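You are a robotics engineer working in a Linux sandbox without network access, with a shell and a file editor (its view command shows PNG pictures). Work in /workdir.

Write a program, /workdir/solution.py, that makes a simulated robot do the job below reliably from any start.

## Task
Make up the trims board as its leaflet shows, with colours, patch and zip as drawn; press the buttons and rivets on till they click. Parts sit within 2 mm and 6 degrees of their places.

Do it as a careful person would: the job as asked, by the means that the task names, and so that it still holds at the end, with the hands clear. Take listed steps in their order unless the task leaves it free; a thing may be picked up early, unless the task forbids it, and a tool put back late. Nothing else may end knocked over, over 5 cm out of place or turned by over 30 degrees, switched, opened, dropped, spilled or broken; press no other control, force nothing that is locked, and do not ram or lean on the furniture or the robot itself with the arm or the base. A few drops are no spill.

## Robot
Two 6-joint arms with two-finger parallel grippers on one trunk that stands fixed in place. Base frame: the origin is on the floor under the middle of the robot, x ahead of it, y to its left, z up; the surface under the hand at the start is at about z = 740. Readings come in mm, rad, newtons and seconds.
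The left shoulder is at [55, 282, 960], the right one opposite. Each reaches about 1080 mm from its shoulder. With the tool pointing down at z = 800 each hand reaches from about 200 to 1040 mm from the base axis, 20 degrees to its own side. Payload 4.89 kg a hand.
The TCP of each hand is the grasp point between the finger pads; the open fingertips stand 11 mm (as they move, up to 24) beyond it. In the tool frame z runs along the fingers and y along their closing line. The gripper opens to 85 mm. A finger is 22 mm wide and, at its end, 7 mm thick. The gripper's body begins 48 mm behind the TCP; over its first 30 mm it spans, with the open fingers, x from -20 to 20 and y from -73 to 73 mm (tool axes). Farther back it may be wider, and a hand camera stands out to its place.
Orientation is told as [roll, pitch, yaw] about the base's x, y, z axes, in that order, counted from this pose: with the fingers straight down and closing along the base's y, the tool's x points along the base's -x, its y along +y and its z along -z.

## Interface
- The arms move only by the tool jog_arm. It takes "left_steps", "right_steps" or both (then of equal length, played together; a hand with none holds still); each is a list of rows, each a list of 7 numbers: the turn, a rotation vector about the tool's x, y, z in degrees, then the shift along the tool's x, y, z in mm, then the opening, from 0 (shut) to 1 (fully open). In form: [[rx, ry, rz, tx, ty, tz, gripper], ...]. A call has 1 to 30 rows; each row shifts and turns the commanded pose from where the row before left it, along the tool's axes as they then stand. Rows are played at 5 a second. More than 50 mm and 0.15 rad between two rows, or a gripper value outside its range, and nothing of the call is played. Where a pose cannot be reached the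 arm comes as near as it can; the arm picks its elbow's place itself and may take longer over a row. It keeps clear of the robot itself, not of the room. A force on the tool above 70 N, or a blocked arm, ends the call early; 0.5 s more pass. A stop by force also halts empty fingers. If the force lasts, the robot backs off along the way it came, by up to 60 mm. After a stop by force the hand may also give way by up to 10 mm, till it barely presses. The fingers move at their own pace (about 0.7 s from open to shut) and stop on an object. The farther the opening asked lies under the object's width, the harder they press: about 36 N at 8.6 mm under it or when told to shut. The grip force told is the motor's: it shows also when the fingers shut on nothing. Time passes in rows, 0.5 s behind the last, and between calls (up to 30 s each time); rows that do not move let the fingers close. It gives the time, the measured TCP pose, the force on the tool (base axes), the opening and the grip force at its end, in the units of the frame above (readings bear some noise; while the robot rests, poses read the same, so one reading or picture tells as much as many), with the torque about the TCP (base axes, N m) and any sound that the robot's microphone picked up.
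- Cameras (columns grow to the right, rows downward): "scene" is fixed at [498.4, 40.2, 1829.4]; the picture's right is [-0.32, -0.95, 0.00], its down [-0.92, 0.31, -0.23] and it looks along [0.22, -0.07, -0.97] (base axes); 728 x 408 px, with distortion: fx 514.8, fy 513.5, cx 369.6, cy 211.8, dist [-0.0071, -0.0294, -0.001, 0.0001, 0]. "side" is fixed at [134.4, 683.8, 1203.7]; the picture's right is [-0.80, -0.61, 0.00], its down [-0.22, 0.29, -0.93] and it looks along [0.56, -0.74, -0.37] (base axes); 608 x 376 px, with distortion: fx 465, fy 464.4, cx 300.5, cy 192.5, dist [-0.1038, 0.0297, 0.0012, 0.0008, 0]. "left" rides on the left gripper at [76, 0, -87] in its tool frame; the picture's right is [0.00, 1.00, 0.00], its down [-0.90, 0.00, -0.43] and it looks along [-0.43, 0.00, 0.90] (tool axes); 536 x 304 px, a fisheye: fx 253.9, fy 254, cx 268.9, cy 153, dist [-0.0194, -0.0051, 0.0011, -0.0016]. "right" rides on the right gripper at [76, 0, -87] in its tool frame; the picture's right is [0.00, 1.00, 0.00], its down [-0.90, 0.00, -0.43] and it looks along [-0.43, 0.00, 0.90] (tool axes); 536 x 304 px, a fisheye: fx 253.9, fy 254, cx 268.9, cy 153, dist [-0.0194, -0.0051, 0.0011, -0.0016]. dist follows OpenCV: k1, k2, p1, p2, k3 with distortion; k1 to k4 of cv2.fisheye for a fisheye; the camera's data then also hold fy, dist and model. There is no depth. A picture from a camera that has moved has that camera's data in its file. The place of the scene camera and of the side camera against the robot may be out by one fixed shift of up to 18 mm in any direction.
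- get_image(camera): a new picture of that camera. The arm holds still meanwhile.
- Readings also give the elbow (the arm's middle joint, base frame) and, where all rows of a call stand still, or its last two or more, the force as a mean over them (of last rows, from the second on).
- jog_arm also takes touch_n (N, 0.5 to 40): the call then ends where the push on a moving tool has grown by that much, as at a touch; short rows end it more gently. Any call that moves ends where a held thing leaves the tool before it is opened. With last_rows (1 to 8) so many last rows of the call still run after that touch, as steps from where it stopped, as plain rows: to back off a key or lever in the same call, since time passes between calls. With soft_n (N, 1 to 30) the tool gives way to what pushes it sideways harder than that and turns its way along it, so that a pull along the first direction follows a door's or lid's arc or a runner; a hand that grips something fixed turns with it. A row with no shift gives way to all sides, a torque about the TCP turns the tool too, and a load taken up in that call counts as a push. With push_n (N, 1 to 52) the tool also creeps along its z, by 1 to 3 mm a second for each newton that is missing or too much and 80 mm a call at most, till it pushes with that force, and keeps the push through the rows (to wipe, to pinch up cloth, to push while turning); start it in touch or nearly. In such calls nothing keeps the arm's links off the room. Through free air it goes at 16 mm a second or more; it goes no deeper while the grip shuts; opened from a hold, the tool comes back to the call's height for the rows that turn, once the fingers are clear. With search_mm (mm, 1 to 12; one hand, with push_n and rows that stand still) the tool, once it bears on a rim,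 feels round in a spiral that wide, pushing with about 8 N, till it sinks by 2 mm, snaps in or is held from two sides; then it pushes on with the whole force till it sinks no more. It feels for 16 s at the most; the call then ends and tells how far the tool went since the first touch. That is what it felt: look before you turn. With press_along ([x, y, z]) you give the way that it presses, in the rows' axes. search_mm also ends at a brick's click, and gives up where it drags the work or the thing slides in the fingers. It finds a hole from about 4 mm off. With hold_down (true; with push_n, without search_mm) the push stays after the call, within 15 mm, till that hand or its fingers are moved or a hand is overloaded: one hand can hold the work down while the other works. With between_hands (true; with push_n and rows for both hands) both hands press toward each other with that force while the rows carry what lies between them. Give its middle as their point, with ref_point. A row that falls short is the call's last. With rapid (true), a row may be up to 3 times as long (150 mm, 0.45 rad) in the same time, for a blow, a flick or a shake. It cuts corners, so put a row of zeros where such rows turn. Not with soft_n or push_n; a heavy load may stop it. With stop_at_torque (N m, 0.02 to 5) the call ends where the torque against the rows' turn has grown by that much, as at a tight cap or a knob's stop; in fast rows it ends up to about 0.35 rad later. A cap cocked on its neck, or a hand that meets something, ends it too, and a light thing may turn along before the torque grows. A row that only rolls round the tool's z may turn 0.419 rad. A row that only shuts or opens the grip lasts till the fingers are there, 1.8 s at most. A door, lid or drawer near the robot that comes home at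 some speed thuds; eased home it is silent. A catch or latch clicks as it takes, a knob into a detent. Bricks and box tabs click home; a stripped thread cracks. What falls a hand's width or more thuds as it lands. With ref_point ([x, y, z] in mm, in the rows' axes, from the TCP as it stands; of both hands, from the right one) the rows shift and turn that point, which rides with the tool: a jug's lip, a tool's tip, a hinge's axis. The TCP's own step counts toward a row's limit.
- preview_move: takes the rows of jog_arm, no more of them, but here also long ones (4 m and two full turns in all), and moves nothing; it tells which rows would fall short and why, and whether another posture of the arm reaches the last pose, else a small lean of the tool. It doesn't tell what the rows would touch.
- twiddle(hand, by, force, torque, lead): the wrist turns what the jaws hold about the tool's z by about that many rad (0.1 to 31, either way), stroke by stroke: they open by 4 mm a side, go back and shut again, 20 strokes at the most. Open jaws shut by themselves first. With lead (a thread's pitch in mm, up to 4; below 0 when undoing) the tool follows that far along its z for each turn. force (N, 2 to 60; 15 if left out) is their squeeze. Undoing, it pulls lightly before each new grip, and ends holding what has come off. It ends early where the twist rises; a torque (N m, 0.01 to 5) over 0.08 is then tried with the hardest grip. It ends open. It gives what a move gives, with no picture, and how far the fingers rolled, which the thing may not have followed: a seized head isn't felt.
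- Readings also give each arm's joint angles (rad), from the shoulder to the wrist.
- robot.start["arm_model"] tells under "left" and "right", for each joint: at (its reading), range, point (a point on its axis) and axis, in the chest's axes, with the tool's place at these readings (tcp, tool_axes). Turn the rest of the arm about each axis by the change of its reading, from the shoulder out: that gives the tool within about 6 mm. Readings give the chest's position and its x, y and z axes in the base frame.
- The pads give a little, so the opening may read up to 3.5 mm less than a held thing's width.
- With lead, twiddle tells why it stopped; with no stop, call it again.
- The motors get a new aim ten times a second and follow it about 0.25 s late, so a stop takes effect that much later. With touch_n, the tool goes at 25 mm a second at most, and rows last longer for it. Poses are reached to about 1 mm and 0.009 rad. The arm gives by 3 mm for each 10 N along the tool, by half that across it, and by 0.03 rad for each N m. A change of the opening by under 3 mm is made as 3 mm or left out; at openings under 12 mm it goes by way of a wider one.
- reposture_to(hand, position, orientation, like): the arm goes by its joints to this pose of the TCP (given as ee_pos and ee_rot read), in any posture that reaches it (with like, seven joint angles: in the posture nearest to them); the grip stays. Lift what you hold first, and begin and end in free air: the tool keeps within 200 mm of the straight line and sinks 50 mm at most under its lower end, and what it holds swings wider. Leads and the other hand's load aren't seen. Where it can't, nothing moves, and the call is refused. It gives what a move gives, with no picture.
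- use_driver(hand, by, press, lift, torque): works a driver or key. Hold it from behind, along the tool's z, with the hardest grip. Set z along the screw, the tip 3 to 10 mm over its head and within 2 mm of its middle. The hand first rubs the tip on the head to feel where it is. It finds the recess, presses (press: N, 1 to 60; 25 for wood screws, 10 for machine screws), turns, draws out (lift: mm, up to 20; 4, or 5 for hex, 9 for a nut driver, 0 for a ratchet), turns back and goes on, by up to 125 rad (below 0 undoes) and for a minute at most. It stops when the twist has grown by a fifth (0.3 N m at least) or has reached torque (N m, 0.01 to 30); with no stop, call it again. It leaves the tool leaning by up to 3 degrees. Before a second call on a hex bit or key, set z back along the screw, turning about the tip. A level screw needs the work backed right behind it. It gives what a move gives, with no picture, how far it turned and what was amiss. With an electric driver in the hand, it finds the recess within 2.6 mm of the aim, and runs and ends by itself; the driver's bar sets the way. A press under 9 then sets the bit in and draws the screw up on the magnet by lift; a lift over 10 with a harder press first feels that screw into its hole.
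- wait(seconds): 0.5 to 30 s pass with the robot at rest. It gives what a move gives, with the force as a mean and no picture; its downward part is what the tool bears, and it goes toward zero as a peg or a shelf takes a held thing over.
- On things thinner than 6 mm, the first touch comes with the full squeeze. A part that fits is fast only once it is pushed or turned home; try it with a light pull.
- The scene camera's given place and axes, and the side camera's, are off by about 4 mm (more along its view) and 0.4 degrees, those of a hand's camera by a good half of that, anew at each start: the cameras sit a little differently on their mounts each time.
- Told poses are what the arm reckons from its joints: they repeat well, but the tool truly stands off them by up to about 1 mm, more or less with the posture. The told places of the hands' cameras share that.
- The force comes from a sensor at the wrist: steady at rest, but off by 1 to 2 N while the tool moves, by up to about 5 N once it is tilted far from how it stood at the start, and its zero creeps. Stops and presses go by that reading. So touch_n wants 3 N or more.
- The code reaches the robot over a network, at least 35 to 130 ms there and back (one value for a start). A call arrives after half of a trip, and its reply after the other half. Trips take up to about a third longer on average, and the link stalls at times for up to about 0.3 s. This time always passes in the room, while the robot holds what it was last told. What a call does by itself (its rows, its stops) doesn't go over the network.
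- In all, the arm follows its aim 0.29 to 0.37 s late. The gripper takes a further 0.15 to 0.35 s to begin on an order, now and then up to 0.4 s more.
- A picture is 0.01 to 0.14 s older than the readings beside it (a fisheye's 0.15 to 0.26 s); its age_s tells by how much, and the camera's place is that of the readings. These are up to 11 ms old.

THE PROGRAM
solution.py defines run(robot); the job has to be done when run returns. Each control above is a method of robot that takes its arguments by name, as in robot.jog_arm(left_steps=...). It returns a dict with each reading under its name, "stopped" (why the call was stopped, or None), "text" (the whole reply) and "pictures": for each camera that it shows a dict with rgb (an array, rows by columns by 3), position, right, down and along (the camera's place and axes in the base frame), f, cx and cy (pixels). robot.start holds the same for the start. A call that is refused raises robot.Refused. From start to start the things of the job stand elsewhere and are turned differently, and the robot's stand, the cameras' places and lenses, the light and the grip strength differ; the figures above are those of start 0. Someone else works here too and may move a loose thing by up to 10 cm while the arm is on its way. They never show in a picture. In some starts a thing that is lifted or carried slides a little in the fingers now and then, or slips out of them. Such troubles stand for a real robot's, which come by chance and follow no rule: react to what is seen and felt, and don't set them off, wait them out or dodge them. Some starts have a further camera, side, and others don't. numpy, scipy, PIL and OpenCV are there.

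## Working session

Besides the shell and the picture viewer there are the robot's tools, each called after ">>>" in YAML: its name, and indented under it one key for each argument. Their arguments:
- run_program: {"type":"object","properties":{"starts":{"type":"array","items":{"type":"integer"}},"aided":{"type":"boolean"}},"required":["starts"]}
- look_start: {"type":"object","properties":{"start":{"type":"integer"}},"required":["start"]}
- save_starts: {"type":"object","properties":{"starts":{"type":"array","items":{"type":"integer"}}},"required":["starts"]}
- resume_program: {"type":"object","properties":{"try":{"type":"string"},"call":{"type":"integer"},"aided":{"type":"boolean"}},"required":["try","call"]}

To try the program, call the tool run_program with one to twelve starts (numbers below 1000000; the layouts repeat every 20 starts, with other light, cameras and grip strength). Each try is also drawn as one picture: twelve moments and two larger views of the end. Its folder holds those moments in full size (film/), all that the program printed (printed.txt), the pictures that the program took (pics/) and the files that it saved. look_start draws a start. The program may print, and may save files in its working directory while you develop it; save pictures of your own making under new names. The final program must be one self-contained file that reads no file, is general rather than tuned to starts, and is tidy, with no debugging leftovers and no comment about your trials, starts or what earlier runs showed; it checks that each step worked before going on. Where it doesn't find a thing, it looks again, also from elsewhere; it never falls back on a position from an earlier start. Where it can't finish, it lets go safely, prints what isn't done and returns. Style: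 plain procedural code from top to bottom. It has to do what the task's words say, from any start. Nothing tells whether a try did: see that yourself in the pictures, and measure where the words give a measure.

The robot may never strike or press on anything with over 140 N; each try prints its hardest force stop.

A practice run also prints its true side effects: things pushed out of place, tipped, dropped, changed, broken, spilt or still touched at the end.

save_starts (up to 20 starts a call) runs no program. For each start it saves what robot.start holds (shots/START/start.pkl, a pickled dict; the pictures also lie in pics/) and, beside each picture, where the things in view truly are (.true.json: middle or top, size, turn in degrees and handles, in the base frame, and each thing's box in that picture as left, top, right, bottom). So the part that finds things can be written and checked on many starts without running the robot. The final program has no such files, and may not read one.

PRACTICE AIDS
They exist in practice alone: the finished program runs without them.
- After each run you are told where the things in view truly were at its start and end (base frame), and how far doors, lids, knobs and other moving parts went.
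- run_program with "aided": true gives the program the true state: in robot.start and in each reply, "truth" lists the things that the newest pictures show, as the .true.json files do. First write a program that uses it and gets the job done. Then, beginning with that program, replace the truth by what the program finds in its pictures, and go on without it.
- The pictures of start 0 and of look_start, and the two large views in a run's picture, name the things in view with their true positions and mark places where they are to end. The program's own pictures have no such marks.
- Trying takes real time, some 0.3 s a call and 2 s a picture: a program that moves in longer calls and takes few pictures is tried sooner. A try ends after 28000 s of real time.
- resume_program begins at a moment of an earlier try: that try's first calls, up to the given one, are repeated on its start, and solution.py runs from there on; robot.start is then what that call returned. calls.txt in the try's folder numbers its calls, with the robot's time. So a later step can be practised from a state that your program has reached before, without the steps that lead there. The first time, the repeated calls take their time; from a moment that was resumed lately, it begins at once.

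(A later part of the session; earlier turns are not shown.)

```bash
cd /workdir && ls && wc -l src/* && cat src/a_head.py && cat build.py && cat harness.py
```

```text
ba.pkl
ba.py
ba2.py
ba3.pkl
ba3.py
ba3d.pkl
build.py
cal.pkl
dbg.py
ed.py
h_drop.py
h_mech.py
h_spools.py
harness.py
lg.py
mont.py
o0.txt
o1.txt
off.py
par.sh
pics
runs
shots
show.py
sol.py
solution.py
src
src_v1
start0
t.py
t1.py
t2.py
t3.py
t4.py
t5.py
t6.py
t7.py
t8.py
t9.py
truth.py
v
vis.py
x1.py
xlib.py
  160 src/a_head.py
  408 src/b_vision.py
  263 src/c_motion.py
  429 src/d_task.py
 1260 total
"""Make up the trims board: zip, patch, rivets, buttons, spools, in the leaflet's order.

Lengths are in mm, angles in degrees, forces in N. A pose is a 4 x 4 matrix in the base frame.
"""
import itertools
import re

import cv2
import numpy as np
from numpy.linalg import inv, norm
from scipy.ndimage import map_coordinates
from scipy.spatial.transform import Rotation
from scipy.special import erf

# ---------------------------------------------------------------- the things of the job

TABLE = 740.0
TRAY = TABLE + 8        # top of the two wooden boards that the parts come on
BOARD = TABLE + 14      # top of the trims board

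# The leaflet, step by step: kind, colour, and the middle of the part in the board's frame.
# That frame lies in the middle of the board's top, with the label toward +x, +y.
LEAFLET = {
    'zip': ('zip', 'cream', (-40, -2, 1.5)),
    'patch': ('patch', 'tan', (87, -45, 1.5)),
    'first rivet': ('rivet', 'copper', (61, -45, 6.5)),
    'second rivet': ('rivet', 'copper', (113, -45, 6.5)),
    'gold button': ('button', 'yellow', (-105, -58, 5.25)),
    'silver button': ('button', 'silver', (-63, -58, 5.25)),
    'black button': ('button', 'black', (-21, -58, 5.25)),
    'red button': ('button', 'red', (21, -58, 5.25)),
    'yellow spool': ('spool', 'yellow', (-98, 57, 27.5)),
    'white spool': ('spool', 'white', (-40, 57, 27.5)),
    'green spool': ('spool', 'green', (18, 57, 27.5)),
}
KIND = {'board': 'board', **{name: step[0] for name, step in LEAFLET.items()}}
COLOUR = {'board': 'blue', **{name: step[1] for name, step in LEAFLET.items()}}
HALF = {'zip': (80, 16, 1.5), 'patch': (36, 25, 1.5), 'rivet': (7, 7, 3.5),
        'button': (10, 10, 5.25), 'spool': (16, 16, 27.5)}
HOLDER = {'zip': TRAY + 9, 'patch': TRAY + 9, 'rivet': TRAY + 8, 'button': TRAY + 8, 'spool': TRAY}
# How a round part can lie when it has tumbled: its tilt, and the height of its middle.
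TUMBLED = {'spool': ((90, 15.3),), 'button': ((180, 5.25), (49, 6.9)), 'rivet': ((180, 3.5), (61, 5.7))}
CARDS = ('zip', 'patch')
HEAD = {'rivet': (0.7, 1.7), 'button': (0.8, 2.7)}      # the head's rim, counted down from its top
# How far above its place a part meets its pin, and how far above it the fingers let it go.
ENTRY = {'zip': (9, 2), 'patch': (6.3, 2), 'rivet': (3.3, 1), 'button': (5.3, 1.2), 'spool': (27, 0)}

# What stands up from the board: x, y, radius, height.
PINS = ([(x, 57, 2.7, 27) for x in (-98, -40, 18)] + [(x, -2, 2, 9) for x in (-112, 32)]
        + [(x, -58, 1.1, 5.3) for x in (-105, -63, -21, 21)] + [(x, -45, 1.1, 6.3) for x in (61, 113)])

# Colours as ranges of log(red / green), log(blue / green) and log brightness, all counted
# from the table's colour, and how softly the ranges end.
TONES = {
    'table': ((-0.02, -0.02, -0.7), (0.02, 0.02, 0.6), 0.03),
    'wood': ((0.16, -0.42, -0.8), (0.28, -0.26, 0.6), 0.06),
    'blue': ((-0.35, 0.18, -1.6), (-0.06, 0.60, 0.4), 0.08),
    'cream': ((0.03, -0.20, -0.4), (0.11, -0.09, 1.5), 0.05),
    'white': ((0.03, -0.16, -0.5), (0.09, -0.05, 1.5), 0.03),
    'silver': ((0.01, -0.12, -0.4), (0.08, -0.01, 1.5), 0.07),
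    'black': ((-0.04, -0.12, -3.0), (0.12, 0.04, -0.6), 0.08),
    'tan': ((0.27, -0.50, -0.8), (0.36, -0.41, 0.6), 0.05),
    'copper': ((0.45, -0.75, -1.5), (0.90, -0.38, 0.8), 0.10),
    'red': ((0.50, -0.25, -1.5), (1.60, 0.10, 0.8), 0.14),
    'yellow': ((0.05, -1.80, -1.5), (0.38, -0.68, 1.0), 0.12),
    'green': ((-1.20, -0.80, -1.8), (-0.30, -0.25, 0.6), 0.14),
}
GROUND = ('table', 'wood', 'blue', 'tan')

# ---------------------------------------------------------------- the robot

SIDE = {'left': 1, 'right': -1}
FULL_GAP = 85.0
CLEAR = TABLE + 85      # hand and load travel above this, over everything on the table
# Rounds of looks over the table: the height, and for each hand its stops (back from the leaflets, aside).
SURVEYS = ((260, ((290, 110), (200, 320))),
           (220, ((170, 130), (300, 350))),
           (190, ((380, 200), (250, 30), (130, 230), (200, 400))))
DOWN = np.diag([-1.0, 1.0, -1.0, 1.0])      # the tool with its fingers straight down

hands = {}      # for each hand: commanded pose and opening, readings, camera corrections
places = {}     # where each thing was seen last
fitted = set()  # the parts that are done
snapped = set()  # the buttons and rivets that have clicked
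room = {}       # the robot, the area of the table, what was heard, the grasps that failed


class Trouble(Exception):
    """A step did not work out."""


# ---------------------------------------------------------------- geometry

def pose_at(position=(0, 0, 0), turn=(0, 0, 0)):
    pose = np.eye(4)
    pose[:3, :3] = Rotation.from_rotvec(turn, degrees=True).as_matrix()
    pose[:3, 3] = position
    return pose


def nudged(pose, shift=(0, 0, 0), turn=(0, 0, 0)):
    """The pose shifted, and turned about its own origin, along the base axes."""
    result = pose_at(turn=turn) @ pose
    result[:3, 3] = pose[:3, 3] + shift
    return result


def at_height(pose, z):
    return nudged(pose, (0, 0, z - pose[2, 3]))


def turn_between(first, second):
    return Rotation.from_matrix(second[:3, :3] @ first[:3, :3].T).as_rotvec(degrees=True)


def transform(pose, points):
    return np.asarray(points) @ pose[:3, :3].T + pose[:3, 3]


def grid(xs, ys, zs):
    return np.stack(np.meshgrid(xs, ys, zs, indexing='ij'), -1).reshape(-1, 3).astype(float)


def circle(radius, z, count=12):
    """Points round a circle, and their outward normals."""
    angle = np.arange(count) * 2 * np.pi / count
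    normals = np.c_[np.cos(angle), np.sin(angle), 0 * angle]
    return normals * radius + (0, 0, z), normals


def rectangle(x0, x1, y0, y1, z, count=10):
    """Points round a rectangle, and their outward normals."""
    along = np.linspace(0.1, 0.9, count)
    xs, ys = x0 + (x1 - x0) * along, y0 + (y1 - y0) * along
    points = np.r_[grid(x0, ys, z), grid(x1, ys, z), grid(xs, y0, z), grid(xs, y1, z)]
    return points, np.repeat([(-1.0, 0, 0), (1, 0, 0), (0, -1, 0), (0, 1, 0)], count, axis=0)


def corners_of(name, pose):
    return transform(pose, grid(*np.outer(HALF[KIND[name]], (-1, 1))))


def is_tumbled(pose):
    return pose[2, 2] < 0.8


def has_heading(name, pose):
    """Whether it matters how the thing is turned about the vertical."""
    return KIND[name] not in TUMBLED or abs(pose[2, 2]) < 0.8


def over_board(pose):
    return bool((abs(transform(inv(places['board']), pose[:3, 3])[:2]) < (130, 90)).all())


def fingertip(gap):
    """How far the fingertips stand beyond the TCP at this opening."""
    return np.interp(gap, (0, 13, 21, 34, 47, 59, 72, 85), (23.6, 24, 24, 22.8, 21.2, 19.1, 15.7, 10.6))


import glob,sys
src=''.join(open(f).read() for f in sorted(glob.glob('/workdir/src/[a-z]_*.py'))).rstrip()+'\n'
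open('/workdir/sol.py','w').write(src)
if len(sys.argv)>1:
    open('/workdir/solution.py','w').write(src+('' if sys.argv[1]=='final' else '\n\n'+'\n'.join(open(a).read() for a in sys.argv[1:])))
# ======================= development harness =======================
import pickle, time, traceback, sys
np.set_printoptions(suppress=True, precision=2, linewidth=200)
LOG=[]; H={'truth':{}, 't':0, 'stack':[]}
TN={'board':'trims board','zip':'zip card','patch':'waist patch','rivet':'patch rivet','button':'tack button','spool':'sample spool'}
OUT=open('dev.txt','w')
def say(*a): print('%6.1f'%H['t'],*a,file=OUT,flush=True)
def wrap(n,after=None,before=None):
    f=globals()[n]
    def g(*a,**k):
        H['stack'].append(n)
        try:
            b=before(*a,**k) if before else None
            r=f(*a,**k)
        except Trouble as e:
            if not getattr(e,'said',0): say('TROUBLE',n,e,'pic',len(LOG)-1);e.said=1
            raise
        finally: H['stack'].pop()
        if after: after(r,b,*a,**k)
        return r
    globals()[n]=g
class Spy:
    def __init__(s,r): s.r=r;s.start=r.start;s.Refused=r.Refused
    def get_image(s,**k):
        r=s.r.get_image(**k);H['now']=r.get('truth') or []
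        for t in H['now']:
            key=(t['name'],tuple(t['centre']))
            held=[st['pose']@st['load'][1] for st in hands.values() if st['load']]
            if not any(k[0]==key[0] and norm(np.subtract(k[1],key[1]))<2.5 for k in H['truth']) and not any(norm(p[:3,3]-key[1])<25 for p in held):
                H['truth'][key]=t
                if H.get('go'): say('   new place',t['name'],t['centre'],t['yaw'],t['tilt'])
        return r
    def jog_arm(s,**k):
        r=s.r.jog_arm(**k);H['t']=r['t']
        t=[l[:100] for l in r['text'].split('\n') if not l.startswith(('t:','left_','right_','chest','left joints','right joints','taken','stops so'))]
        if t: say('   ',H['stack'][-2:],t)
        return r
def a_prepare(v,b,hand,p):
    st=hands[hand];LOG.append(dict(pic={k:x for k,x in p.items() if k!='rgb'},png=cv2.imencode('.png',p['rgb'])[1],hand=hand,state={k:st[k] for k in('mount','cast','pose','gap','load','shoulder')},places=dict(places),fitted=set(fitted),truth=H.get('now'),stack=list(H['stack']),name=H.get('name'),t=H['t'],area=room.get('area')))
def tr(name,pose):
    c=[t for t in H.get('now',[]) if t['name']==TN[KIND[name]]]
    if not c: return ''
    t=min(c,key=lambda t:norm(t['centre']-pose[:3,3]));return f"true-est {t['centre']-pose[:3,3]} z {t['centre'][2]} tilt {t['tilt']}"
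def a_measure(r,b,views,name,*a,**k): H['share']=r[1];H['meas']=r[0]
def b_fit(name): H['name']=name;H['go']=1;say('==',name)
def a_load(r,b,hand,view):
    n,h=hands[hand]['load'];d=inv(b)@h;say('  load pic',len(LOG)-1,'slip',d[:3,3],turn_between(np.eye(4),d),'sh %.2f'%H['share'],tr(n,view['tool']@h))
def a_board(r,b,hand,view): say('  board',r,places['board'][:2,3]-b[:2,3],'%.2f'%turn_between(b,places['board'])[2],'sh %.2f'%H['share'])
def a_thread(r,b,hand,name,seat,*a,**k): say('  thread',r,'err',hands[hand]['pose'][:3,3]-seat[:3,3],turn_between(seat,hands[hand]['pose']),'F',push(hand))
def a_check(r,b,hand,name,*a,**k): say('  check pic',len(LOG)-1,(H['meas'][:3,3]-destination(name)[:3,3])@hands[hand]['pose'][:3,:3],turn_between(destination(name),H['meas']),'sh %.2f'%H['share'],tr(name,destination(name)))
def a_approach(r,b,name): say('  approach pic',len(LOG)-1,r[0],attitude(r[0],r[3]),'sh %.2f'%H['share'],tr(name,places[name]))
def a_move(r,b,hand,goal,*a,**k):
    if H['stack'][-1:]==['press_home'] and 'gap' not in k: say('    press z %.1f'%hands[hand]['pose'][2,3],'F',push(hand))
def a_survey(r,b,names,*a,**k):
    o=[]
    for n in names:
        if n not in places: o.append(n+' MISSING');continue
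        c=[t for t in H['truth'].values() if t['name']==TN[KIND[n]]]
        e=min([norm(t['centre']-places[n][:3,3]-(0,0,{'board':7,'zip':3}.get(n,0))) for t in c],default=0)
        if e>3:o.append(f'{n} off {e:.0f}')
    say('survey pic',len(LOG)-1,o)
wrap('prepare',a_prepare);wrap('measure',a_measure);wrap('settle',a_measure);wrap('fit',None,b_fit);wrap('measure_load',a_load,lambda h,v:hands[h]['load'][1]);wrap('measure_board',a_board,lambda h,v:places['board'])
wrap('thread_on',a_thread);wrap('check_place',a_check);wrap('approach',a_approach);wrap('move',a_move);wrap('survey',a_survey)
wrap('pick',lambda r,b,n:say('  picked gap',hands[r[0]]['gap']));wrap('calibrate',lambda r,b,h:say('calibrated',h,'%.2f'%H['share'],hands[h]['mount'][:3,3]))
for n in('press_home','line_up','stand_up','put_on'):wrap(n)
real_run=run
def run(robot):
    try: real_run(Spy(robot))
    except Exception: say(traceback.format_exc());print('CRASH')
    say('END cpu %.0f'%time.process_time(),'pics',len(LOG),sorted(set(LEAFLET)-fitted));pickle.dump(LOG,open('log.pkl','wb'))
```

```bash
cd /workdir && cat src/b_vision.py
```

```text
# ---------------------------------------------------------------- pictures

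def camera_pose(picture):
    pose = pose_at(picture['position'])
    pose[:3, :3] = Rotation.from_matrix(np.c_[picture['right'], picture['down'], picture['along']]).as_matrix()
    return pose


def project(view, points):
    """Pixels of points that are given in the frame of a hand's fisheye camera."""
    off_axis = np.hypot(points[..., 0], points[..., 1]) + 1e-9
    angle = np.arctan2(off_axis, points[..., 2])
    scale = angle * np.polyval([*view['dist'][::-1], 1], np.minimum(angle, 1.4) ** 2) / off_axis
    return points[..., :2] * scale[..., None] * (view['f'], view['fy']) + (view['cx'], view['cy'])


def sample(image, pixels):
    return map_coordinates(image, [pixels[..., 1], pixels[..., 0]], order=1, mode='nearest')


def masked(view, solids):
    """The view without the pixels that some convex solids, given by their corners, hide."""
    hidden = np.zeros(view['clear'].shape, np.uint8)
    for corners in solids:
        inside = np.linspace(corners[:, None], corners[None, :], 5).reshape(-1, 3)
        pixels = project(view, transform(inv(view['camera']), inside))
        cv2.fillConvexPoly(hidden, cv2.convexHull(pixels.astype(np.int32)), 1)
    return dict(view, clear=view['clear'] * (1 - cv2.dilate(hidden, np.ones((7, 7), np.uint8))))


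def finger_solids(tool, gap):
    pad, tip = gap / 2, fingertip(gap)
    finger = (11, ((pad, tip), (pad + 7, tip), (pad + 14, tip - 40), (pad, tip - 40)))
    knuckle = (20, ((pad + 3, tip - 36), (pad + 30, tip - 36), (pad + 38, tip - 45),
                    (75, -65), (75, -80), (5, -75), (5, -55)))
    return [transform(tool, [(x, side * y, z) for x in (-width, width) for y, z in profile])
            for side in (1, -1) for width, profile in (finger, knuckle)]


def tones_of(rgb):
    logs = np.log(rgb + 12)
    return np.stack([logs[..., 0] - logs[..., 1], logs[..., 2] - logs[..., 1], np.log(rgb.mean(-1) + 12)], -1)


def table_colour(picture):
    """The camera's colour cast: the commonest greyish colour in front of the robot."""
    points = grid(np.arange(450, 800, 7), np.arange(-350, 350, 7), TABLE)
    pixels = project(picture, transform(inv(camera_pose(picture)), points))
    smooth = cv2.GaussianBlur(picture['rgb'].astype(float), (0, 0), 1.5)
    colours = np.stack([sample(smooth[..., channel], pixels) for channel in range(3)], -1)
    colours = colours[colours[:, 1] > 0.6 * np.median(colours[:, 1])]
    hues, middle = tones_of(colours)[:, :2], np.zeros(2)
    for spread in (0.4, 0.25, 0.15, 0.08):
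        distance = norm(hues - middle, axis=1)
        near = distance < max(spread, np.percentile(distance, 10))
        middle = np.median(hues[near], axis=0)
    colour = np.median(colours[near], axis=0)
    return colour / colour[1]


def prepare(hand, picture):
    """A view: the picture with its camera's corrected pose, its tones and its clear pixels."""
    state = hands[hand]
    view = dict(picture, camera=camera_pose(picture) @ state['mount'], tool=state['pose'], maps={})
    rows, columns = np.indices(picture['rgb'].shape[:2])
    view['clear'] = 1.0 * (np.hypot(columns - view['cx'], rows - view['cy']) < view['f'])
    view['clear'][:3] = view['clear'][-3:] = 0
    smooth = cv2.GaussianBlur(picture['rgb'].astype(float), (0, 0), 0.7)
    view['balanced'] = smooth / state['cast']
    view['light'] = cv2.GaussianBlur((picture['rgb'] / state['cast'] / 255) ** 2.2, (0, 0), 0.7)
    tones = tones_of(view['balanced'])
    tones[smooth.min(-1) > 232, :2] = (0.06, -0.1)      # overexposed pixels count as off-white
    brightness = tones[..., 2] + 0.34 * (tones[..., 1] > 0.15)
    view = masked(view, finger_solids(state['pose'], state['gap']))
    tones[..., 2] -= np.percentile(brightness[view['clear'] > 0], 60)
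    view['maps']['hole'] = np.minimum(cv2.morphologyEx(tones[..., 2], cv2.MORPH_BLACKHAT, np.ones((17, 17))) / 0.6, 1)
    return dict(view, tones=tones)


def likeness(view, colour):
    """For each pixel, from 0 to 1, how like that colour it is."""
    if colour not in view['maps']:
        ranges = [TONES[each] for each in (GROUND if colour == 'ground' else [colour])]
        misses = [(view['tones'] - np.clip(view['tones'], low, high)) / soft for low, high, soft in ranges]
        view['maps'][colour] = np.exp(-(np.square(misses) @ (1, 1, 0.1)).min(0))
    return view['maps'][colour]


# ---------------------------------------------------------------- finding things by colour

def table_area(views):
    """Two corners of the part of the table that lies before the leaflets, or None."""
    xs, ys = np.arange(450, 1150, 2), np.arange(-800, 801, 10)
    rising = compared = bare = seen = 0
    for view in views:
        pixels = project(view, transform(inv(view['camera']), grid(xs, ys, TABLE))).reshape(len(xs), -1, 2)
        light, clear = sample(view['tones'][..., 2], pixels), sample(view['clear'], pixels)
        paper = sample(likeness(view, 'white'), pixels) * (light > 0)
        both = clear[6:] * clear[:-6] * (abs(ys) < 350)
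        rising = rising + (both * paper[6:] * np.clip((light[6:] - light[:-6]) / 0.2, 0, 1)).sum(1)
        compared = compared + both.sum(1)
        bare, seen = bare + clear * sample(likeness(view, 'table'), pixels), seen + clear
    step = rising / np.maximum(compared, 30)
    foot = xs[4 + np.argmax(step > 0.7 * step.max())]
    across = ys[bare[xs < foot].sum(0) > 0.4 * seen[xs < foot].sum(0) + 5]
    if step.max() < 0.25 or len(across) < 5:
        return None
    return np.array([(foot - 480, across.min()), (foot, across.max())], float)


def marks(name, pose):
    """What tells a thing: groups of (colour, share of the points that show it, points).

    A share of 0 stands for points that must not show it. Points with normals count only where
    they face the camera. The first group looks alike at any yaw.
    """
    kind, colour = KIND[name], COLOUR[name]
    if kind == 'board':
        return [('blue', 1, np.r_[circle(40, 0)[0], circle(80, 0)[0]]),
                ('blue', 1, rectangle(-125, 125, -85, 85, 0, 4)[0]),
                ('blue', 0, rectangle(-138, 138, -98, 98, -5, 4)[0]),
                ('white', 1, rectangle(57, 119, 27, 75, 0, 2)[0])]
    if kind == 'zip':
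        return [('red', 1, circle(2, 6, 4)[0] + (-39, 0, 0)),
                ('blue', 0.9, grid((-20, 5, 30, 58), (-9, 9), 2)),
                ('cream', 0.9, grid((-76, -69, 69, 76), (-10, 10), 1.5))]
    if kind == 'patch':
        return [('red', 0.8, circle(1, 1.5, 4)[0] + (0, -17, 0)),
                ('red', 1, grid(np.linspace(-27, 27, 8), -17, 1.5)),
                ('red', 0, rectangle(-34, 34, -24, -10, 1.5, 3)[0]),
                ('tan', 0.9, grid((-32, -16, 0, 16, 32), (-7, 4, 21), 1.5))]
    if kind == 'spool' and is_tumbled(pose):
        around = np.r_[grid(0, (-23, 23), (-18, 0, 18)), grid(0, (-9, 9), (-38, 38))]
        return [(colour, 1, np.r_[grid(0, (-9, 9), (-9, 9)), grid(0, 0, (-12, 0, 12))]),
                (colour, 1, grid(0, (-11, 0, 11), (-15, 15))),
                (colour, 1, grid(-15, 0, (-19, 0, 19))),
                (colour, 0, around), ('ground', 0.8, around)]
    if kind == 'spool':
        end = np.r_[circle(8, 27.5, 6)[0], circle(12.5, 27.5)[0]]
        return [('cream', 1, end), ('hole', 0, end), ('hole', 0.8, circle(1, 27.5, 4)[0]),
                (colour, 0.8, *circle(13, 10)), (colour, 0.7, *circle(12, -3))]
    radius, _, top = HALF[kind]
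    around = circle(radius + 5, top - 1)[0]
    return [(colour, 1, np.r_[circle(0.3 * radius, top, 4)[0], circle(0.7 * radius, top - 1, 8)[0]]),
            (colour, 0, around), ('ground', 0.9, around)]


def match(views, groups, poses):
    """For each of many poses, from 0 to 1, how well the views show those marks there."""
    score, turns = np.ones(len(poses)), poses[:, :3, :3].transpose(0, 2, 1)
    for colour, share, points, *normals in groups:
        shown = seen = 0
        for view in views:
            rays = points @ turns + poses[:, None, :3, 3] - view['camera'][:3, 3]
            pixels, distance = project(view, rays @ view['camera'][:3, :3]), norm(rays, axis=2)
            weight = sample(view['clear'], pixels) * np.minimum(350 / distance, 1) ** 5
            if normals:
                weight *= 3 * ((normals[0] @ turns * rays).sum(2) < -0.15 * distance)
            shown = shown + (weight * sample(likeness(view, colour), pixels)).mean(1)
            seen = seen + weight.mean(1)
        shown = shown / np.maximum(seen, 0.08)
        score *= np.minimum(shown / share, 1) if share else (1 - shown) ** 2
    return score


def spread_about(pose, anchor, spots, yaws):
    """Copies of the pose with its anchor point on each spot, turned by each yaw."""
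    poses = np.tile([pose_at(turn=(0, 0, yaw)) @ pose for yaw in yaws], (len(spots), 1, 1))
    poses[:, :2, 3] = np.repeat(spots[:, :2], len(yaws), axis=0) - poses[:, :2, :3] @ anchor
    return poses


def resting_poses(name):
    """How a thing can be at rest, each as (doubt, the level under it, pose), the likeliest first."""
    kind = KIND[name]
    if kind == 'board':
        return [(0, TABLE, pose_at((0, 0, BOARD)))]
    rests = [(0, TRAY, pose_at((0, 0, HOLDER[kind] + HALF[kind][2])))]
    for (tilt, height), level in itertools.product(((0, HALF[kind][2]), *TUMBLED.get(kind, ())), (TABLE, TRAY, BOARD)):
        pose = pose_at((0, 0, level + height), (0, -tilt, 0))
        known = name in places and np.allclose(pose[2], places[name][2], atol=0.2)
        if tilt or level != HOLDER[kind]:
            rests.append((0 if known or (tilt, level) == (90, TABLE) else 0.08, level, pose))
    return sorted(rests, key=lambda rest: rest[0])


def search(views, name, rest, low, high, taken=()):
    """The few best places for a thing that rests so, between two corners, each as (score, pose)."""
    kind, groups = KIND[name], marks(name, rest)
    anchor = groups[0][2].mean(0)
    step = 8.0 if kind == 'board' else 3.0
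    turn = 0 if not has_heading(name, rest) else 15 if kind in TUMBLED else 6
    spots = grid(np.arange(low[0], high[0], step), np.arange(low[1], high[1], step), 0)
    for centre, radius in taken:
        spots = spots[norm(spots[:, :2] - centre[:2], axis=1) > radius]
    colour, share, points = groups[0]
    for probe in (points[:1], points):
        first = match(views, [(colour, share, probe)], spread_about(rest, anchor, spots, [0]))
        spots = spots[np.argsort(-first)[:1 + np.sum(first > 0.3 * first.max())]]
    poses = spread_about(rest, anchor, spots[:600] if turn else spots, np.arange(0, 360, turn or 360))
    scores, found = match(views, groups, poses), []
    while len(found) < 3 and scores.max() > 0.12:
        best = poses[scores.argmax()]
        scores[norm(poses[:, :2, 3] - best[:2, 3], axis=1) < 8 * step] = 0
        for shrink in (0.7, 0.5, 0.35, 0.2):
            offsets = shrink * np.array([0, -1, 1, -2, 2])
            nearby = spread_about(best, np.zeros(3), best[:3, 3] + grid(step * offsets, step * offsets, 0),
                                  turn * offsets if turn else [0])
            finer = match(views, groups, nearby)
            best = nearby[finer.argmax()]
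        found.append((finer.max(), best))
    return found


# ---------------------------------------------------------------- measuring things by their edges

def silhouette(rim, bottom, top, eye):
    """The stretches of a prism's two rims that bound it as seen from the eye."""
    points, normals = rim
    facing = ((eye - points) * normals).sum(1) > 0
    upper, lower = facing != (eye[2] > top), facing != (eye[2] < bottom)
    return (np.r_[points[upper] + (0, 0, top), points[lower] + (0, 0, bottom)],
            np.r_[normals[upper], normals[lower]])


def spool_rims(colour, eye):
    """The rims of a spool that show well: of its near end, and where its thread or its body ends."""
    points, normals = circle(1, 0, 48)
    facing = normals @ eye / (norm(eye[:2]) + 1e-9)
    rims = []
    for end in (-1, 1):
        steep = (end * eye[2] - 27.5) / (norm(eye[:2]) + 1e-9)
        arcs = []
        if steep > (0 if colour == 'white' else 0.4):
            arcs.append((16, 27.5, facing * norm(eye[:2]) < 16))
        if steep > 0.6:
            rims.append(circle(3.5, end * 27.5))
        if norm(eye[:2]) > 45 and colour != 'white':
            arcs.append((16 if steep > 0 else 14.4, 23.9, facing > 0.4))
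        if norm(eye[:2]) > 30 and steep <= 0 and (colour == 'white' or norm(eye) < 155):
            arcs.append((16, 27.5, facing > 0.4))
        rims += [(points[shown] * radius + (0, 0, end * z), normals[shown]) for radius, z, shown in arcs]
    return rims


def outline(name, eye):
    """The edges of a thing as seen from the eye, in its own frame: points and directions."""
    kind = KIND[name]
    if kind == 'board':
        rims = [rectangle(52, 124, 22, 80, 0.2, 12),
                silhouette(rectangle(-130, 130, -90, 90, 0, 12), -13.5, -1.7, eye)]
    elif kind == 'zip':
        rims = [rectangle(-64, 64, -13, 13, 2.3), silhouette(rectangle(-80, 80, -16, 16, 0, 14), -1.5, 1.5, eye)]
    elif kind == 'patch':
        rims = [rectangle(-30, 30, -20, -14, 1.6, 6), silhouette(rectangle(-36, 36, -25, 25, 0, 14), -1.5, 1.5, eye)]
    elif kind == 'spool':
        rims = spool_rims(COLOUR[name], eye)
    else:
        radius, _, top = HALF[kind]
        rims = [silhouette(circle(radius - 0.2, 0, 48), top - HEAD[kind][1], top - HEAD[kind][0], eye)]
        if -eye[2] > norm(eye[:2]):
            rims.append(circle(2, -top))
    points, normals = (np.concatenate(column) for column in zip(*rims))
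    directions = np.cross((0, 0, 1), normals)
    if kind == 'spool' and norm(eye[:2]) > 45:
        angles = np.arctan2(eye[1], eye[0]) + np.array([-1, 1]) * np.arccos(15 / norm(eye[:2]))
        flanks = np.concatenate([grid(15.4 * np.cos(a), 15.4 * np.sin(a), range(-18, 19, 3)) for a in angles])
        points, directions = np.r_[points, flanks], np.r_[directions, np.tile((0, 0, 1), (len(flanks), 1))]
    return points, directions


def find_edges(view, name, to_camera, reach):
    """Where the outline's points show, within reach pixels: (points, pixels, normals, found)."""
    points, directions = outline(name, inv(to_camera)[:3, 3])
    pixels = project(view, transform(to_camera, points))
    along = project(view, transform(to_camera, points + 0.1 * directions)) - pixels
    normals = along[:, ::-1] * (1, -1) / norm(along, axis=1)[:, None]
    offsets = np.arange(-reach - 1.5, reach + 1.6, 0.5)
    lines = pixels[:, None] + offsets[:, None] * normals[:, None]
    profile = np.stack([sample(view['light'][..., channel], lines) for channel in range(3)], -1)
    profile /= 2.2 * (profile.mean(1, keepdims=True) + 0.02)
    profile = profile @ np.array([(1, -1, 0), (0, -1, 1), (0.15, 0.15, 0.15)]).T
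    slope, offsets = norm(profile[:, 4:] - profile[:, :-4], axis=2), offsets[2:-2]
    peaks = (slope[:, 1:-1] >= slope[:, :-2]) & (slope[:, 1:-1] > slope[:, 2:])
    rating = peaks * slope[:, 1:-1] * np.exp(-0.5 * (offsets[1:-1] / reach) ** 2)
    row, best = np.arange(len(points)), rating.argmax(1) + 1
    offset = offsets[best] + 0.5 * vertex(slope[row, best - 1], slope[row, best], slope[row, best + 1])
    edge = pixels + offset[:, None] * normals
    seen = sample(view['clear'], pixels) * sample(view['clear'], edge) > 0.99
    return points[seen], edge[seen], normals[seen], 1.0 * (rating.max(1) > 0.035)[seen]


def vertex(before, peak, after):
    """Where a parabola through three equally spaced values has its top."""
    return np.clip(0.5 * (before - after) / np.minimum(before - 2 * peak + after, -1e-9), -1, 1)


def find_pins(view, to_camera, reach):
    """Where the board's bare pegs, pins and tacks show, each as two edges at right angles."""
    blueness = np.maximum(view['balanced'][..., 2] - view['balanced'][..., 0], -10).astype(np.float32)
    covered = [LEAFLET[name][2] + HALF[KIND[name]] for name in fitted]
    found = []
    for x, y, radius, height in PINS:
        axis = grid(x, y, (0, height / 2, height))
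        ends = project(view, transform(to_camera, axis))
        if sample(view['clear'], ends).min() < 1 or any(abs(x - c[0]) < c[3] and y == c[1] for c in covered):
            continue
        width = radius * view['f'] / norm(transform(to_camera, axis[1]))
        shaft = ends[2] - ends[0]
        size = int(abs(shaft).max() / 2 + width + 6)
        spots = np.stack(np.meshgrid(*[np.arange(-size, size + 1)] * 2), -1) + ends[1].round() - ends[0]
        distance = norm(spots - np.clip(spots @ shaft / (shaft @ shaft + 1e-9), 0, 1)[..., None] * shaft, axis=2)
        shape, window = erf((width - distance) / 1.7) + erf((width + distance) / 1.7), distance < width + 4
        shape = (0.5 * (shape[window].mean() - shape) * window).astype(np.float32)
        area = cv2.getRectSubPix(blueness, (2 * (size + reach) + 1,) * 2, tuple(ends[1].round()))
        fit = cv2.matchTemplate(area, shape, cv2.TM_CCORR) / (shape ** 2).sum()
        row, column = np.unravel_index(fit.argmax(), fit.shape)
        if 0 < min(row, column) and max(row, column) < 2 * reach and fit.max() > 15:
            shift = column + vertex(*fit[row, column - 1:column + 2]), row + vertex(*fit[row - 1:row + 2, column])
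            found.append((axis[[1, 1]], np.tile(ends[1] + shift - reach, (2, 1)), np.eye(2), np.full(2, 6.0)))
    return found


def measure(views, name, pose, slack, reaches=(5, 3, 2), mount_slack=(0,) * 6):
    """Lay a thing's outline on the edges in the views.

    slack tells how far the pose may be off (shift and turn along the base axes), mount_slack
    the same of the camera on its hand. Gives the pose, the share of the outline that lies on
    an edge, and the camera's correction.
    """
    scale = np.r_[slack, mount_slack]

    def to_camera(view, change):
        step = change * scale
        return inv(view['camera'] @ pose_at(step[6:9], step[9:])) @ nudged(pose, step[:3], step[3:6])

    def misses(change):
        return np.concatenate([((project(view, transform(to_camera(view, change), points)) - pixels) * normals).sum(1)
                               for view, (points, pixels, normals, _) in zip(views, edges)])

    change, free = np.zeros(12), np.flatnonzero(scale)
    for reach in reaches:
        edges = []
        for view in views:
            found = [find_edges(view, name, to_camera(view, change), reach)]
            if name == 'board':
                found += find_pins(view, to_camera(view, change), reach)
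            edges.append([np.concatenate(column) for column in zip(*found)])
        trust = np.concatenate([found[3] for found in edges])
        if len(trust) < 8:
            return pose, 0.0, np.eye(4)
        for tolerance in np.linspace(reach, 0.25 * reach, 5):
            miss = misses(change)
            slopes = np.stack([misses(change + 0.01 * np.eye(12)[i]) - miss for i in free], 1) / 0.01
            weighted = slopes.T * trust / (1 + (miss / tolerance) ** 2) ** 2
            change[free] -= np.linalg.solve(weighted @ slopes + np.eye(len(free)), weighted @ miss + change[free])
    step = change * scale
    share = np.mean((trust > 0) & (abs(misses(change)) < 0.6 * reaches[-1]))
    return nudged(pose, step[:3], step[3:6]), share, pose_at(step[6:9], step[9:])


def settle(views, name, pose):
    """Measure a resting thing in the nearest views: (pose, share). It may lie askew on something."""
    views = sorted(views, key=lambda view: norm(view['camera'][:3, 3] - pose[:3, 3]))[:3]
    yaw, tilt = 8 * has_heading(name, pose), 8 * (KIND[name] in CARDS)
    fits = [measure(views, name, pose, (3, 3, 0, 0, 0, yaw), reaches)[:2] for reaches in ((3, 2), (7, 4, 2))]
    if len(views) > 1 and KIND[name] in (*CARDS, *HEAD) and max(share for _, share in fits) < 0.88:
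        askew, share, _ = measure(views, name, pose, (4, 4, 4, tilt, tilt, yaw), (8, 6, 4, 2))
        fits.append((askew, share - 0.1))
    return max(fits, key=lambda fit: fit[1])


def fits_ground(views, name, pose, level):
    """From 0 to 1, how well the ground round a part agrees with the level that it is to rest on."""
    if KIND[name] not in TUMBLED:
        return 1.0
    if level == BOARD or over_board(pose):
        return float(level == BOARD and over_board(pose))
    ring = circle(HALF[KIND[name]][0] + (18 if has_heading(name, pose) else 6), 0, 24)[0]
    spot = pose_at((*pose[:2, 3], level))
    return 0.6 + 0.4 * match(views, [('table' if level == TABLE else 'wood', 0.2, ring)], spot[None])[0]


def find(views, name, low, high):
    """The likeliest pose of a thing between two corners, or None if nothing there is like it."""
    taken = []
    for other, pose in places.items():
        if KIND[name] in TUMBLED and other != name and (KIND[other] in TUMBLED or (name, other) == ('white spool', 'zip')):
            x, y, _ = HALF[KIND[other]]
            taken += [(centre, y + 4) for centre in transform(pose, grid(np.linspace(y - x, x - y, int(x / y)), 0, 0))]
    best_rating, best = 0.35, None
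    if name in places:
        pose, share = settle(views, name, places[name])
        rating = min(match(views, marks(name, pose), pose[None])[0], 0.8) ** 0.5 * share
        if rating > best_rating:
            best_rating, best = rating, pose
    for doubt, level, rest in resting_poses(name):
        if best_rating < 0.75 + doubt / 3:
            for score, pose in search(views, name, rest, low, high, taken):
                score *= fits_ground(views, name, pose, level)
                if score > 0.2:
                    pose, share = settle(views, name, pose)
                    rating = min(score, 0.8) ** 0.5 * share - doubt
                    if rating > best_rating:
                        best_rating, best = rating, pose
    return best
```

```bash
cd /workdir && cat src/c_motion.py
```

```text
# ---------------------------------------------------------------- moving the arms

def note_readings(reply):
    for hand, state in hands.items():
        turn = Rotation.from_euler('xyz', reply[hand + '_ee_rot']).as_rotvec(degrees=True)
        state['pose'] = pose_at(reply[hand + '_ee_pos'], turn) @ DOWN
        state['gap'] = reply[hand + '_finger_gap']
        state['force'] = np.array(reply[hand + '_wrist_force'], float)


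def arm_posture(hand, pose):
    """The arm's heading for a pose of the tool, and how much of its reach is left there."""
    wrist = pose[:3, 3] - 242 * pose[:3, 2] - hands[hand]['shoulder']
    radius = max(norm(wrist[:2]), 135)
    heading = np.arctan2(wrist[1], wrist[0]) + SIDE[hand] * np.arcsin(134 / radius)
    lean = np.arctan2(pose[:2, 2] @ (np.cos(heading), np.sin(heading)), -pose[2, 2])
    span = np.hypot(np.sqrt(radius ** 2 - 134 ** 2) - 100 * np.cos(lean), wrist[2] - 100 * np.sin(lean))
    return np.degrees(heading), 806 - span


def attitude(hand, pose):
    """The tool's tilt about x and y and its yaw, the last as the wrist can turn to it."""
    axis = np.cross((0, 0, -1), pose[:3, 2])
    tilt = axis / (norm(axis) + 1e-12) * np.degrees(np.arctan2(norm(axis), -pose[2, 2]))
    level = pose_at(turn=-tilt) @ pose @ DOWN
    heading = arm_posture(hand, pose)[0]
    yaw = (np.degrees(np.arctan2(level[1, 0], level[0, 0])) - heading + 180) % 360 - 180 + heading
    return np.array([tilt[0], tilt[1], yaw])


def tool_pose(position, yaw=0, tilt=(0, 0)):
    return pose_at(position, (*tilt, 0)) @ pose_at(turn=(0, 0, yaw)) @ DOWN


def within_reach(hand, pose):
    """The pose, drawn toward the shoulder as far as the arm needs."""
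    while arm_posture(hand, pose)[1] < 0:
        inward = (hands[hand]['shoulder'] - pose[:3, 3]) * (1, 1, 0)
        pose = nudged(pose, 2 * inward / norm(inward))
    return pose


def play(hand, rows, **options):
    try:
        reply = room['robot'].jog_arm(**{hand + '_steps': np.array(rows, float).tolist()}, **options)
    except room['robot'].Refused as refusal:
        raise Trouble(f'a move of the {hand} arm was refused: {refusal}') from refusal
    note_readings(reply)
    for line in reply['text'].splitlines():
        if line.startswith('heard'):
            room['heard'] += re.findall('snap|click|pop', line)
    if 'left the tool' in reply['text']:
        hands[hand].update(aim=hands[hand]['pose'], load=None)
        raise Trouble(f'the {hand} hand lost its part')
    return reply


def move(hand, goal, gap=None, step=40, rest=0, touch=None):
    """Go straight to the goal by rows of step mm, then rest. Tells whether a touch ended it."""
    state = hands[hand]
    start = state['aim']
    state['opening'] = state['opening'] if gap is None else gap / FULL_GAP
    ends = [np.r_[pose[:3, 3], attitude(hand, pose)] for pose in (start, goal)]
    way = ends[1] - ends[0]
    count = int(max(norm(way[:3]) / step, (norm(way[3:5]) + abs(way[5])) / 8)) + 1
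    path = [start] + [tool_pose(at[:3], at[5], at[3:5]) for at in np.linspace(*ends, count + 1)[1:]] + [goal] * rest
    steps = [inv(before) @ after for before, after in zip(path, path[1:])]
    rows = [[*turn_between(np.eye(4), each), *each[:3, 3], state['opening']] for each in steps]
    for first in range(0, len(rows), 30):
        reply = play(hand, rows[first:first + 30], **({'touch_n': touch} if touch else {}))
        if reply['stopped'] and touch:
            state['aim'] = nudged(goal, state['pose'][:3, 3] - goal[:3, 3])
            return True
        if reply['stopped'] or 'out of reach' in reply['text']:
            state['aim'] = state['pose']
            raise Trouble(f"the {hand} arm did not get there: {reply['stopped'] or 'out of reach'}")
    state['aim'] = goal
    return False


def hover(hand, goal, gap=None, step=40):
    """Go to a pose in free air, come to rest, and square the aim and the force with the readings."""
    move(hand, goal, gap, step, rest=3)
    state = hands[hand]
    shift, turn = state['pose'][:3, 3] - goal[:3, 3], turn_between(goal, state['pose'])
    share = 0.5 if norm(shift) < 1.5 and norm(turn) < 1 else 1.0
    state['aim'] = nudged(goal, share * shift, share * turn)
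    state['zero'] = state['force']


def push(hand):
    """The force on the tool since it last hovered."""
    return hands[hand]['force'] - hands[hand]['zero']


def set_gap(hand, gap):
    move(hand, hands[hand]['aim'], gap, rest=1)


def hand_boxes(gap):
    """The hand as boxes in the tool frame, (low, high), for its +y half."""
    pad, tip = gap / 2, fingertip(gap)
    return np.array([((-11, pad, tip - 18), (11, pad + 9, tip)),
                     ((-11, pad, tip - 40), (11, pad + 14, tip - 18)),
                     ((-20, pad, -48), (20, pad + 15, tip - 39)),
                     ((-14, pad, -48), (14, pad + 32, tip - 42)),
                     ((-20, 0, -78), (20, pad + 15, -48)),
                     ((-14, 0, -62), (14, min(pad + 38, 73), -48)),
                     ((-14, 0, -78), (14, min(pad + 45, 73), -62)),
                     ((-14, 0, -100), (14, 73, -78)),
                     ((-56, 0, -125), (100, 18, -82)),
                     ((-42, 0, -300), (42, 42, -78))])


def hand_corners(pose, gap):
    corners = np.concatenate([grid(*box.T) for box in hand_boxes(gap)])
    return transform(pose, np.r_[corners, corners * (1, -1, 1)])


def raised(hand, pose):
    """The pose lifted until the hand and its load are clear of everything on the table."""
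    points = hand_corners(pose, 20)
    if hands[hand]['load']:
        name, hold = hands[hand]['load']
        points = np.r_[points, corners_of(name, pose @ hold)]
    return within_reach(hand, nudged(pose, (0, 0, max(0, CLEAR - points[:, 2].min()))))


def travel(hand, goal, gap=None):
    """Go up, across and down to the goal, with the other arm out of the way, and hover there."""
    for other in SIDE:
        if other != hand:
            park(other)
    hands[hand]['parked'] = False
    start, goal = hands[hand]['aim'], within_reach(hand, goal)
    if norm(goal[:2, 3] - start[:2, 3]) > 5 or norm(turn_between(start, goal)) > 3:
        for waypoint, opening in ((raised(hand, start), None), (raised(hand, goal), gap)):
            if not np.allclose(waypoint, start) and not np.allclose(waypoint, goal):
                move(hand, waypoint, opening)
    hover(hand, goal, gap)


def park(hand):
    if not hands[hand]['parked']:
        move(hand, raised(hand, hands[hand]['aim']))
        move(hand, tool_pose((470, 480 * SIDE[hand], TABLE + 280)))
        hands[hand]['parked'] = True


def look(hand):
    return prepare(hand, room['robot'].get_image(camera=hand)['pictures'][hand])


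def nearer_hand(pose):
    return 'left' if pose[1, 3] > 0 else 'right'


# ---------------------------------------------------------------- choosing grasps

def destination(name):
    return places['board'] @ pose_at(LEAFLET[name][2])


def obstacles(but):
    """Points on the pins of the board and on all parts but one."""
    points = [transform(places['board'], grid(x, y, np.arange(height, 0, -6))) for x, y, _, height in PINS]
    for name, pose in places.items():
        if name not in (but, 'board'):
            x, y, z = HALF[KIND[name]]
            rings = [circle(x, level, 16) if x == y else rectangle(-x, x, -y, y, level, 12)
                     for level in np.linspace(z, -z, 2 + int(z / 5))]
            points += [transform(pose, ring[0]) for ring in rings]
    return np.concatenate(points)


def awkwardness(hand, tool, gap, points, wanted=9):
    """The cost of having the tool there; infinite if the arm can't, or something is in the way."""
    heading, spare = arm_posture(hand, nudged(tool, (0, 0, 40)))
    if spare < 0:
        return np.inf
    yaw = attitude(hand, tool)[2]
    corners = hand_corners(tool, gap)
    on_board = transform(inv(places['board']), corners)
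    if (abs(yaw - heading) > 163 or (corners[:, 0] - 0.48 * (corners[:, 2] - TABLE)).max() > room['area'][1, 0] - 6
            or ((abs(on_board[:, :2]) < (133, 93)).all(1) & (on_board[:, 2] < -2)).any()):
        return np.inf
    local = transform(inv(tool), points)
    local[:, 1] = abs(local[:, 1])
    boxes = hand_boxes(gap)
    clearance = norm(local[:, None] - np.clip(local[:, None], boxes[:, 0], boxes[:, 1]), axis=2).min()
    return np.inf if clearance < 2 else max(0, wanted - clearance) + abs(yaw) / 90


def holds(name, pose):
    """The ways to hold a part, each as (cost, the part's pose in the tool frame), cheapest first.

    The hand may lean about its closing line; a positive lean lifts the camera's side. The pads
    meet the part so far off their middle and so deep behind the fingertips.
    """
    kind, tilt = KIND[name], np.degrees(np.arccos(np.clip(pose[2, 2], -1, 1)))
    height, depth = {'rivet': (2, 3), 'button': (3, 3.5), 'spool': (20, 14)}.get(kind, (0, 3))
    below, turned = pose_at((0, 0, -height)), pose_at(turn=(0, 0, 180))
    if not is_tumbled(pose):
        options = [(abs(along) / 12 + abs(lean) / 6 + min(lean, 0) ** 2 / 60, lean, -8 * np.sin(np.radians(lean)), depth,
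                    pose_at((along, 0, -height), (0, 0, turn)))
                   for lean in range(-32, 33, 8) for turn in ((0, 180) if kind in CARDS else (0,))
                   for along in {'zip': (0, 16, -16, 31, -31), 'patch': (0, 14, -14)}.get(kind, (0,))]
    elif kind == 'spool':
        options = [(abs(lean + 25) / 5 + (7 - depth) / 2 + abs(roll) / 5, lean, 3, depth,
                    pose_at((12, 0, 0), (roll, 0, 0)) @ pose_at(turn=(0, -90, 0)) @ pose_at(turn=(end, 0, 0)))
                   for lean in (-25, -18) for end in (0, 180)
                   for depth, roll in ((7, 0), (4, 0), (2, 0), (4, 15), (4, -15))]
    elif tilt < 120:
        options = [(abs(lean + tilt / 2) / 6, way * lean, 0, 2.5, pose_at(turn=(0, -way * tilt, 0)) @ part)
                   for lean in (-28, -16, -4) for way, part in ((1, below), (-1, below @ turned))]
    else:
        options = [(cost, lean, -9.5 * np.sign(lean), 1.5, pose_at(turn=(0, 180, 0)) @ below)
                   for cost, lean in ((0, -35), (2, -25), (4, 55), (15, 0))]
    tip = fingertip(2 * HALF[kind][1])
    return [(cost, pose_at((off, 0, tip - depth), (0, -lean, 0)) @ DOWN @ part)
            for cost, lean, off, depth, part in sorted(options, key=lambda option: option[0])]


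def open_gap(name):
    return 2 * HALF[KIND[name]][1] + (12 if KIND[name] in HEAD else 9)


def best_spin(hand, name, pose, hold, points, watch=None):
    """The handiest way to have a held part at a pose, turned about its own axis: (cost, turn)."""
    options = []
    for spin in (0,) if has_heading(name, pose) else range(0, 360, 10):
        turn = pose_at(turn=(0, 0, spin))
        tool = pose @ turn @ inv(hold)
        aside = 0 if watch is None else norm(transform(tool, (60, 0, -30))[:2] - watch[:2, 3]) / 30
        failures = sum(norm(tool[:3, 3] - failed[:3, 3]) < 10 and norm(np.cross(tool[:3, 1], failed[:3, 1])) < 0.7
                       for failed in room['failed'])
        options.append((awkwardness(hand, tool, open_gap(name), points) + aside + 10 * failures, turn))
    return min(options, key=lambda option: option[0])


def plan_placing(hand, name, hold, points):
    return best_spin(hand, name, nudged(destination(name), (0, 0, 5)), hold, points, places['board'])


def plan(name):
    """How to fetch a part: the hand, the hold, and the tool's pose at the grip."""
    pose, points = places[name], obstacles(name)
    best = (np.inf,)
    for hand in sorted(SIDE, key=lambda hand: hand != nearer_hand(pose)):
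        for cost, hold in holds(name, pose):
            cost += norm(pose[:3, 3] - hands[hand]['shoulder']) / 40
            if cost < best[0]:
                picking, turn = best_spin(hand, name, pose, hold, points)
                cost += picking
                if cost < best[0] and not is_tumbled(pose):
                    cost += plan_placing(hand, name, hold, points)[0]
                if cost < best[0]:
                    best = cost, hand, hold, pose @ turn @ inv(hold)
    if best[0] == np.inf:
        raise Trouble(f'no hand can take the {name} where it is')
    return best[1:]
```

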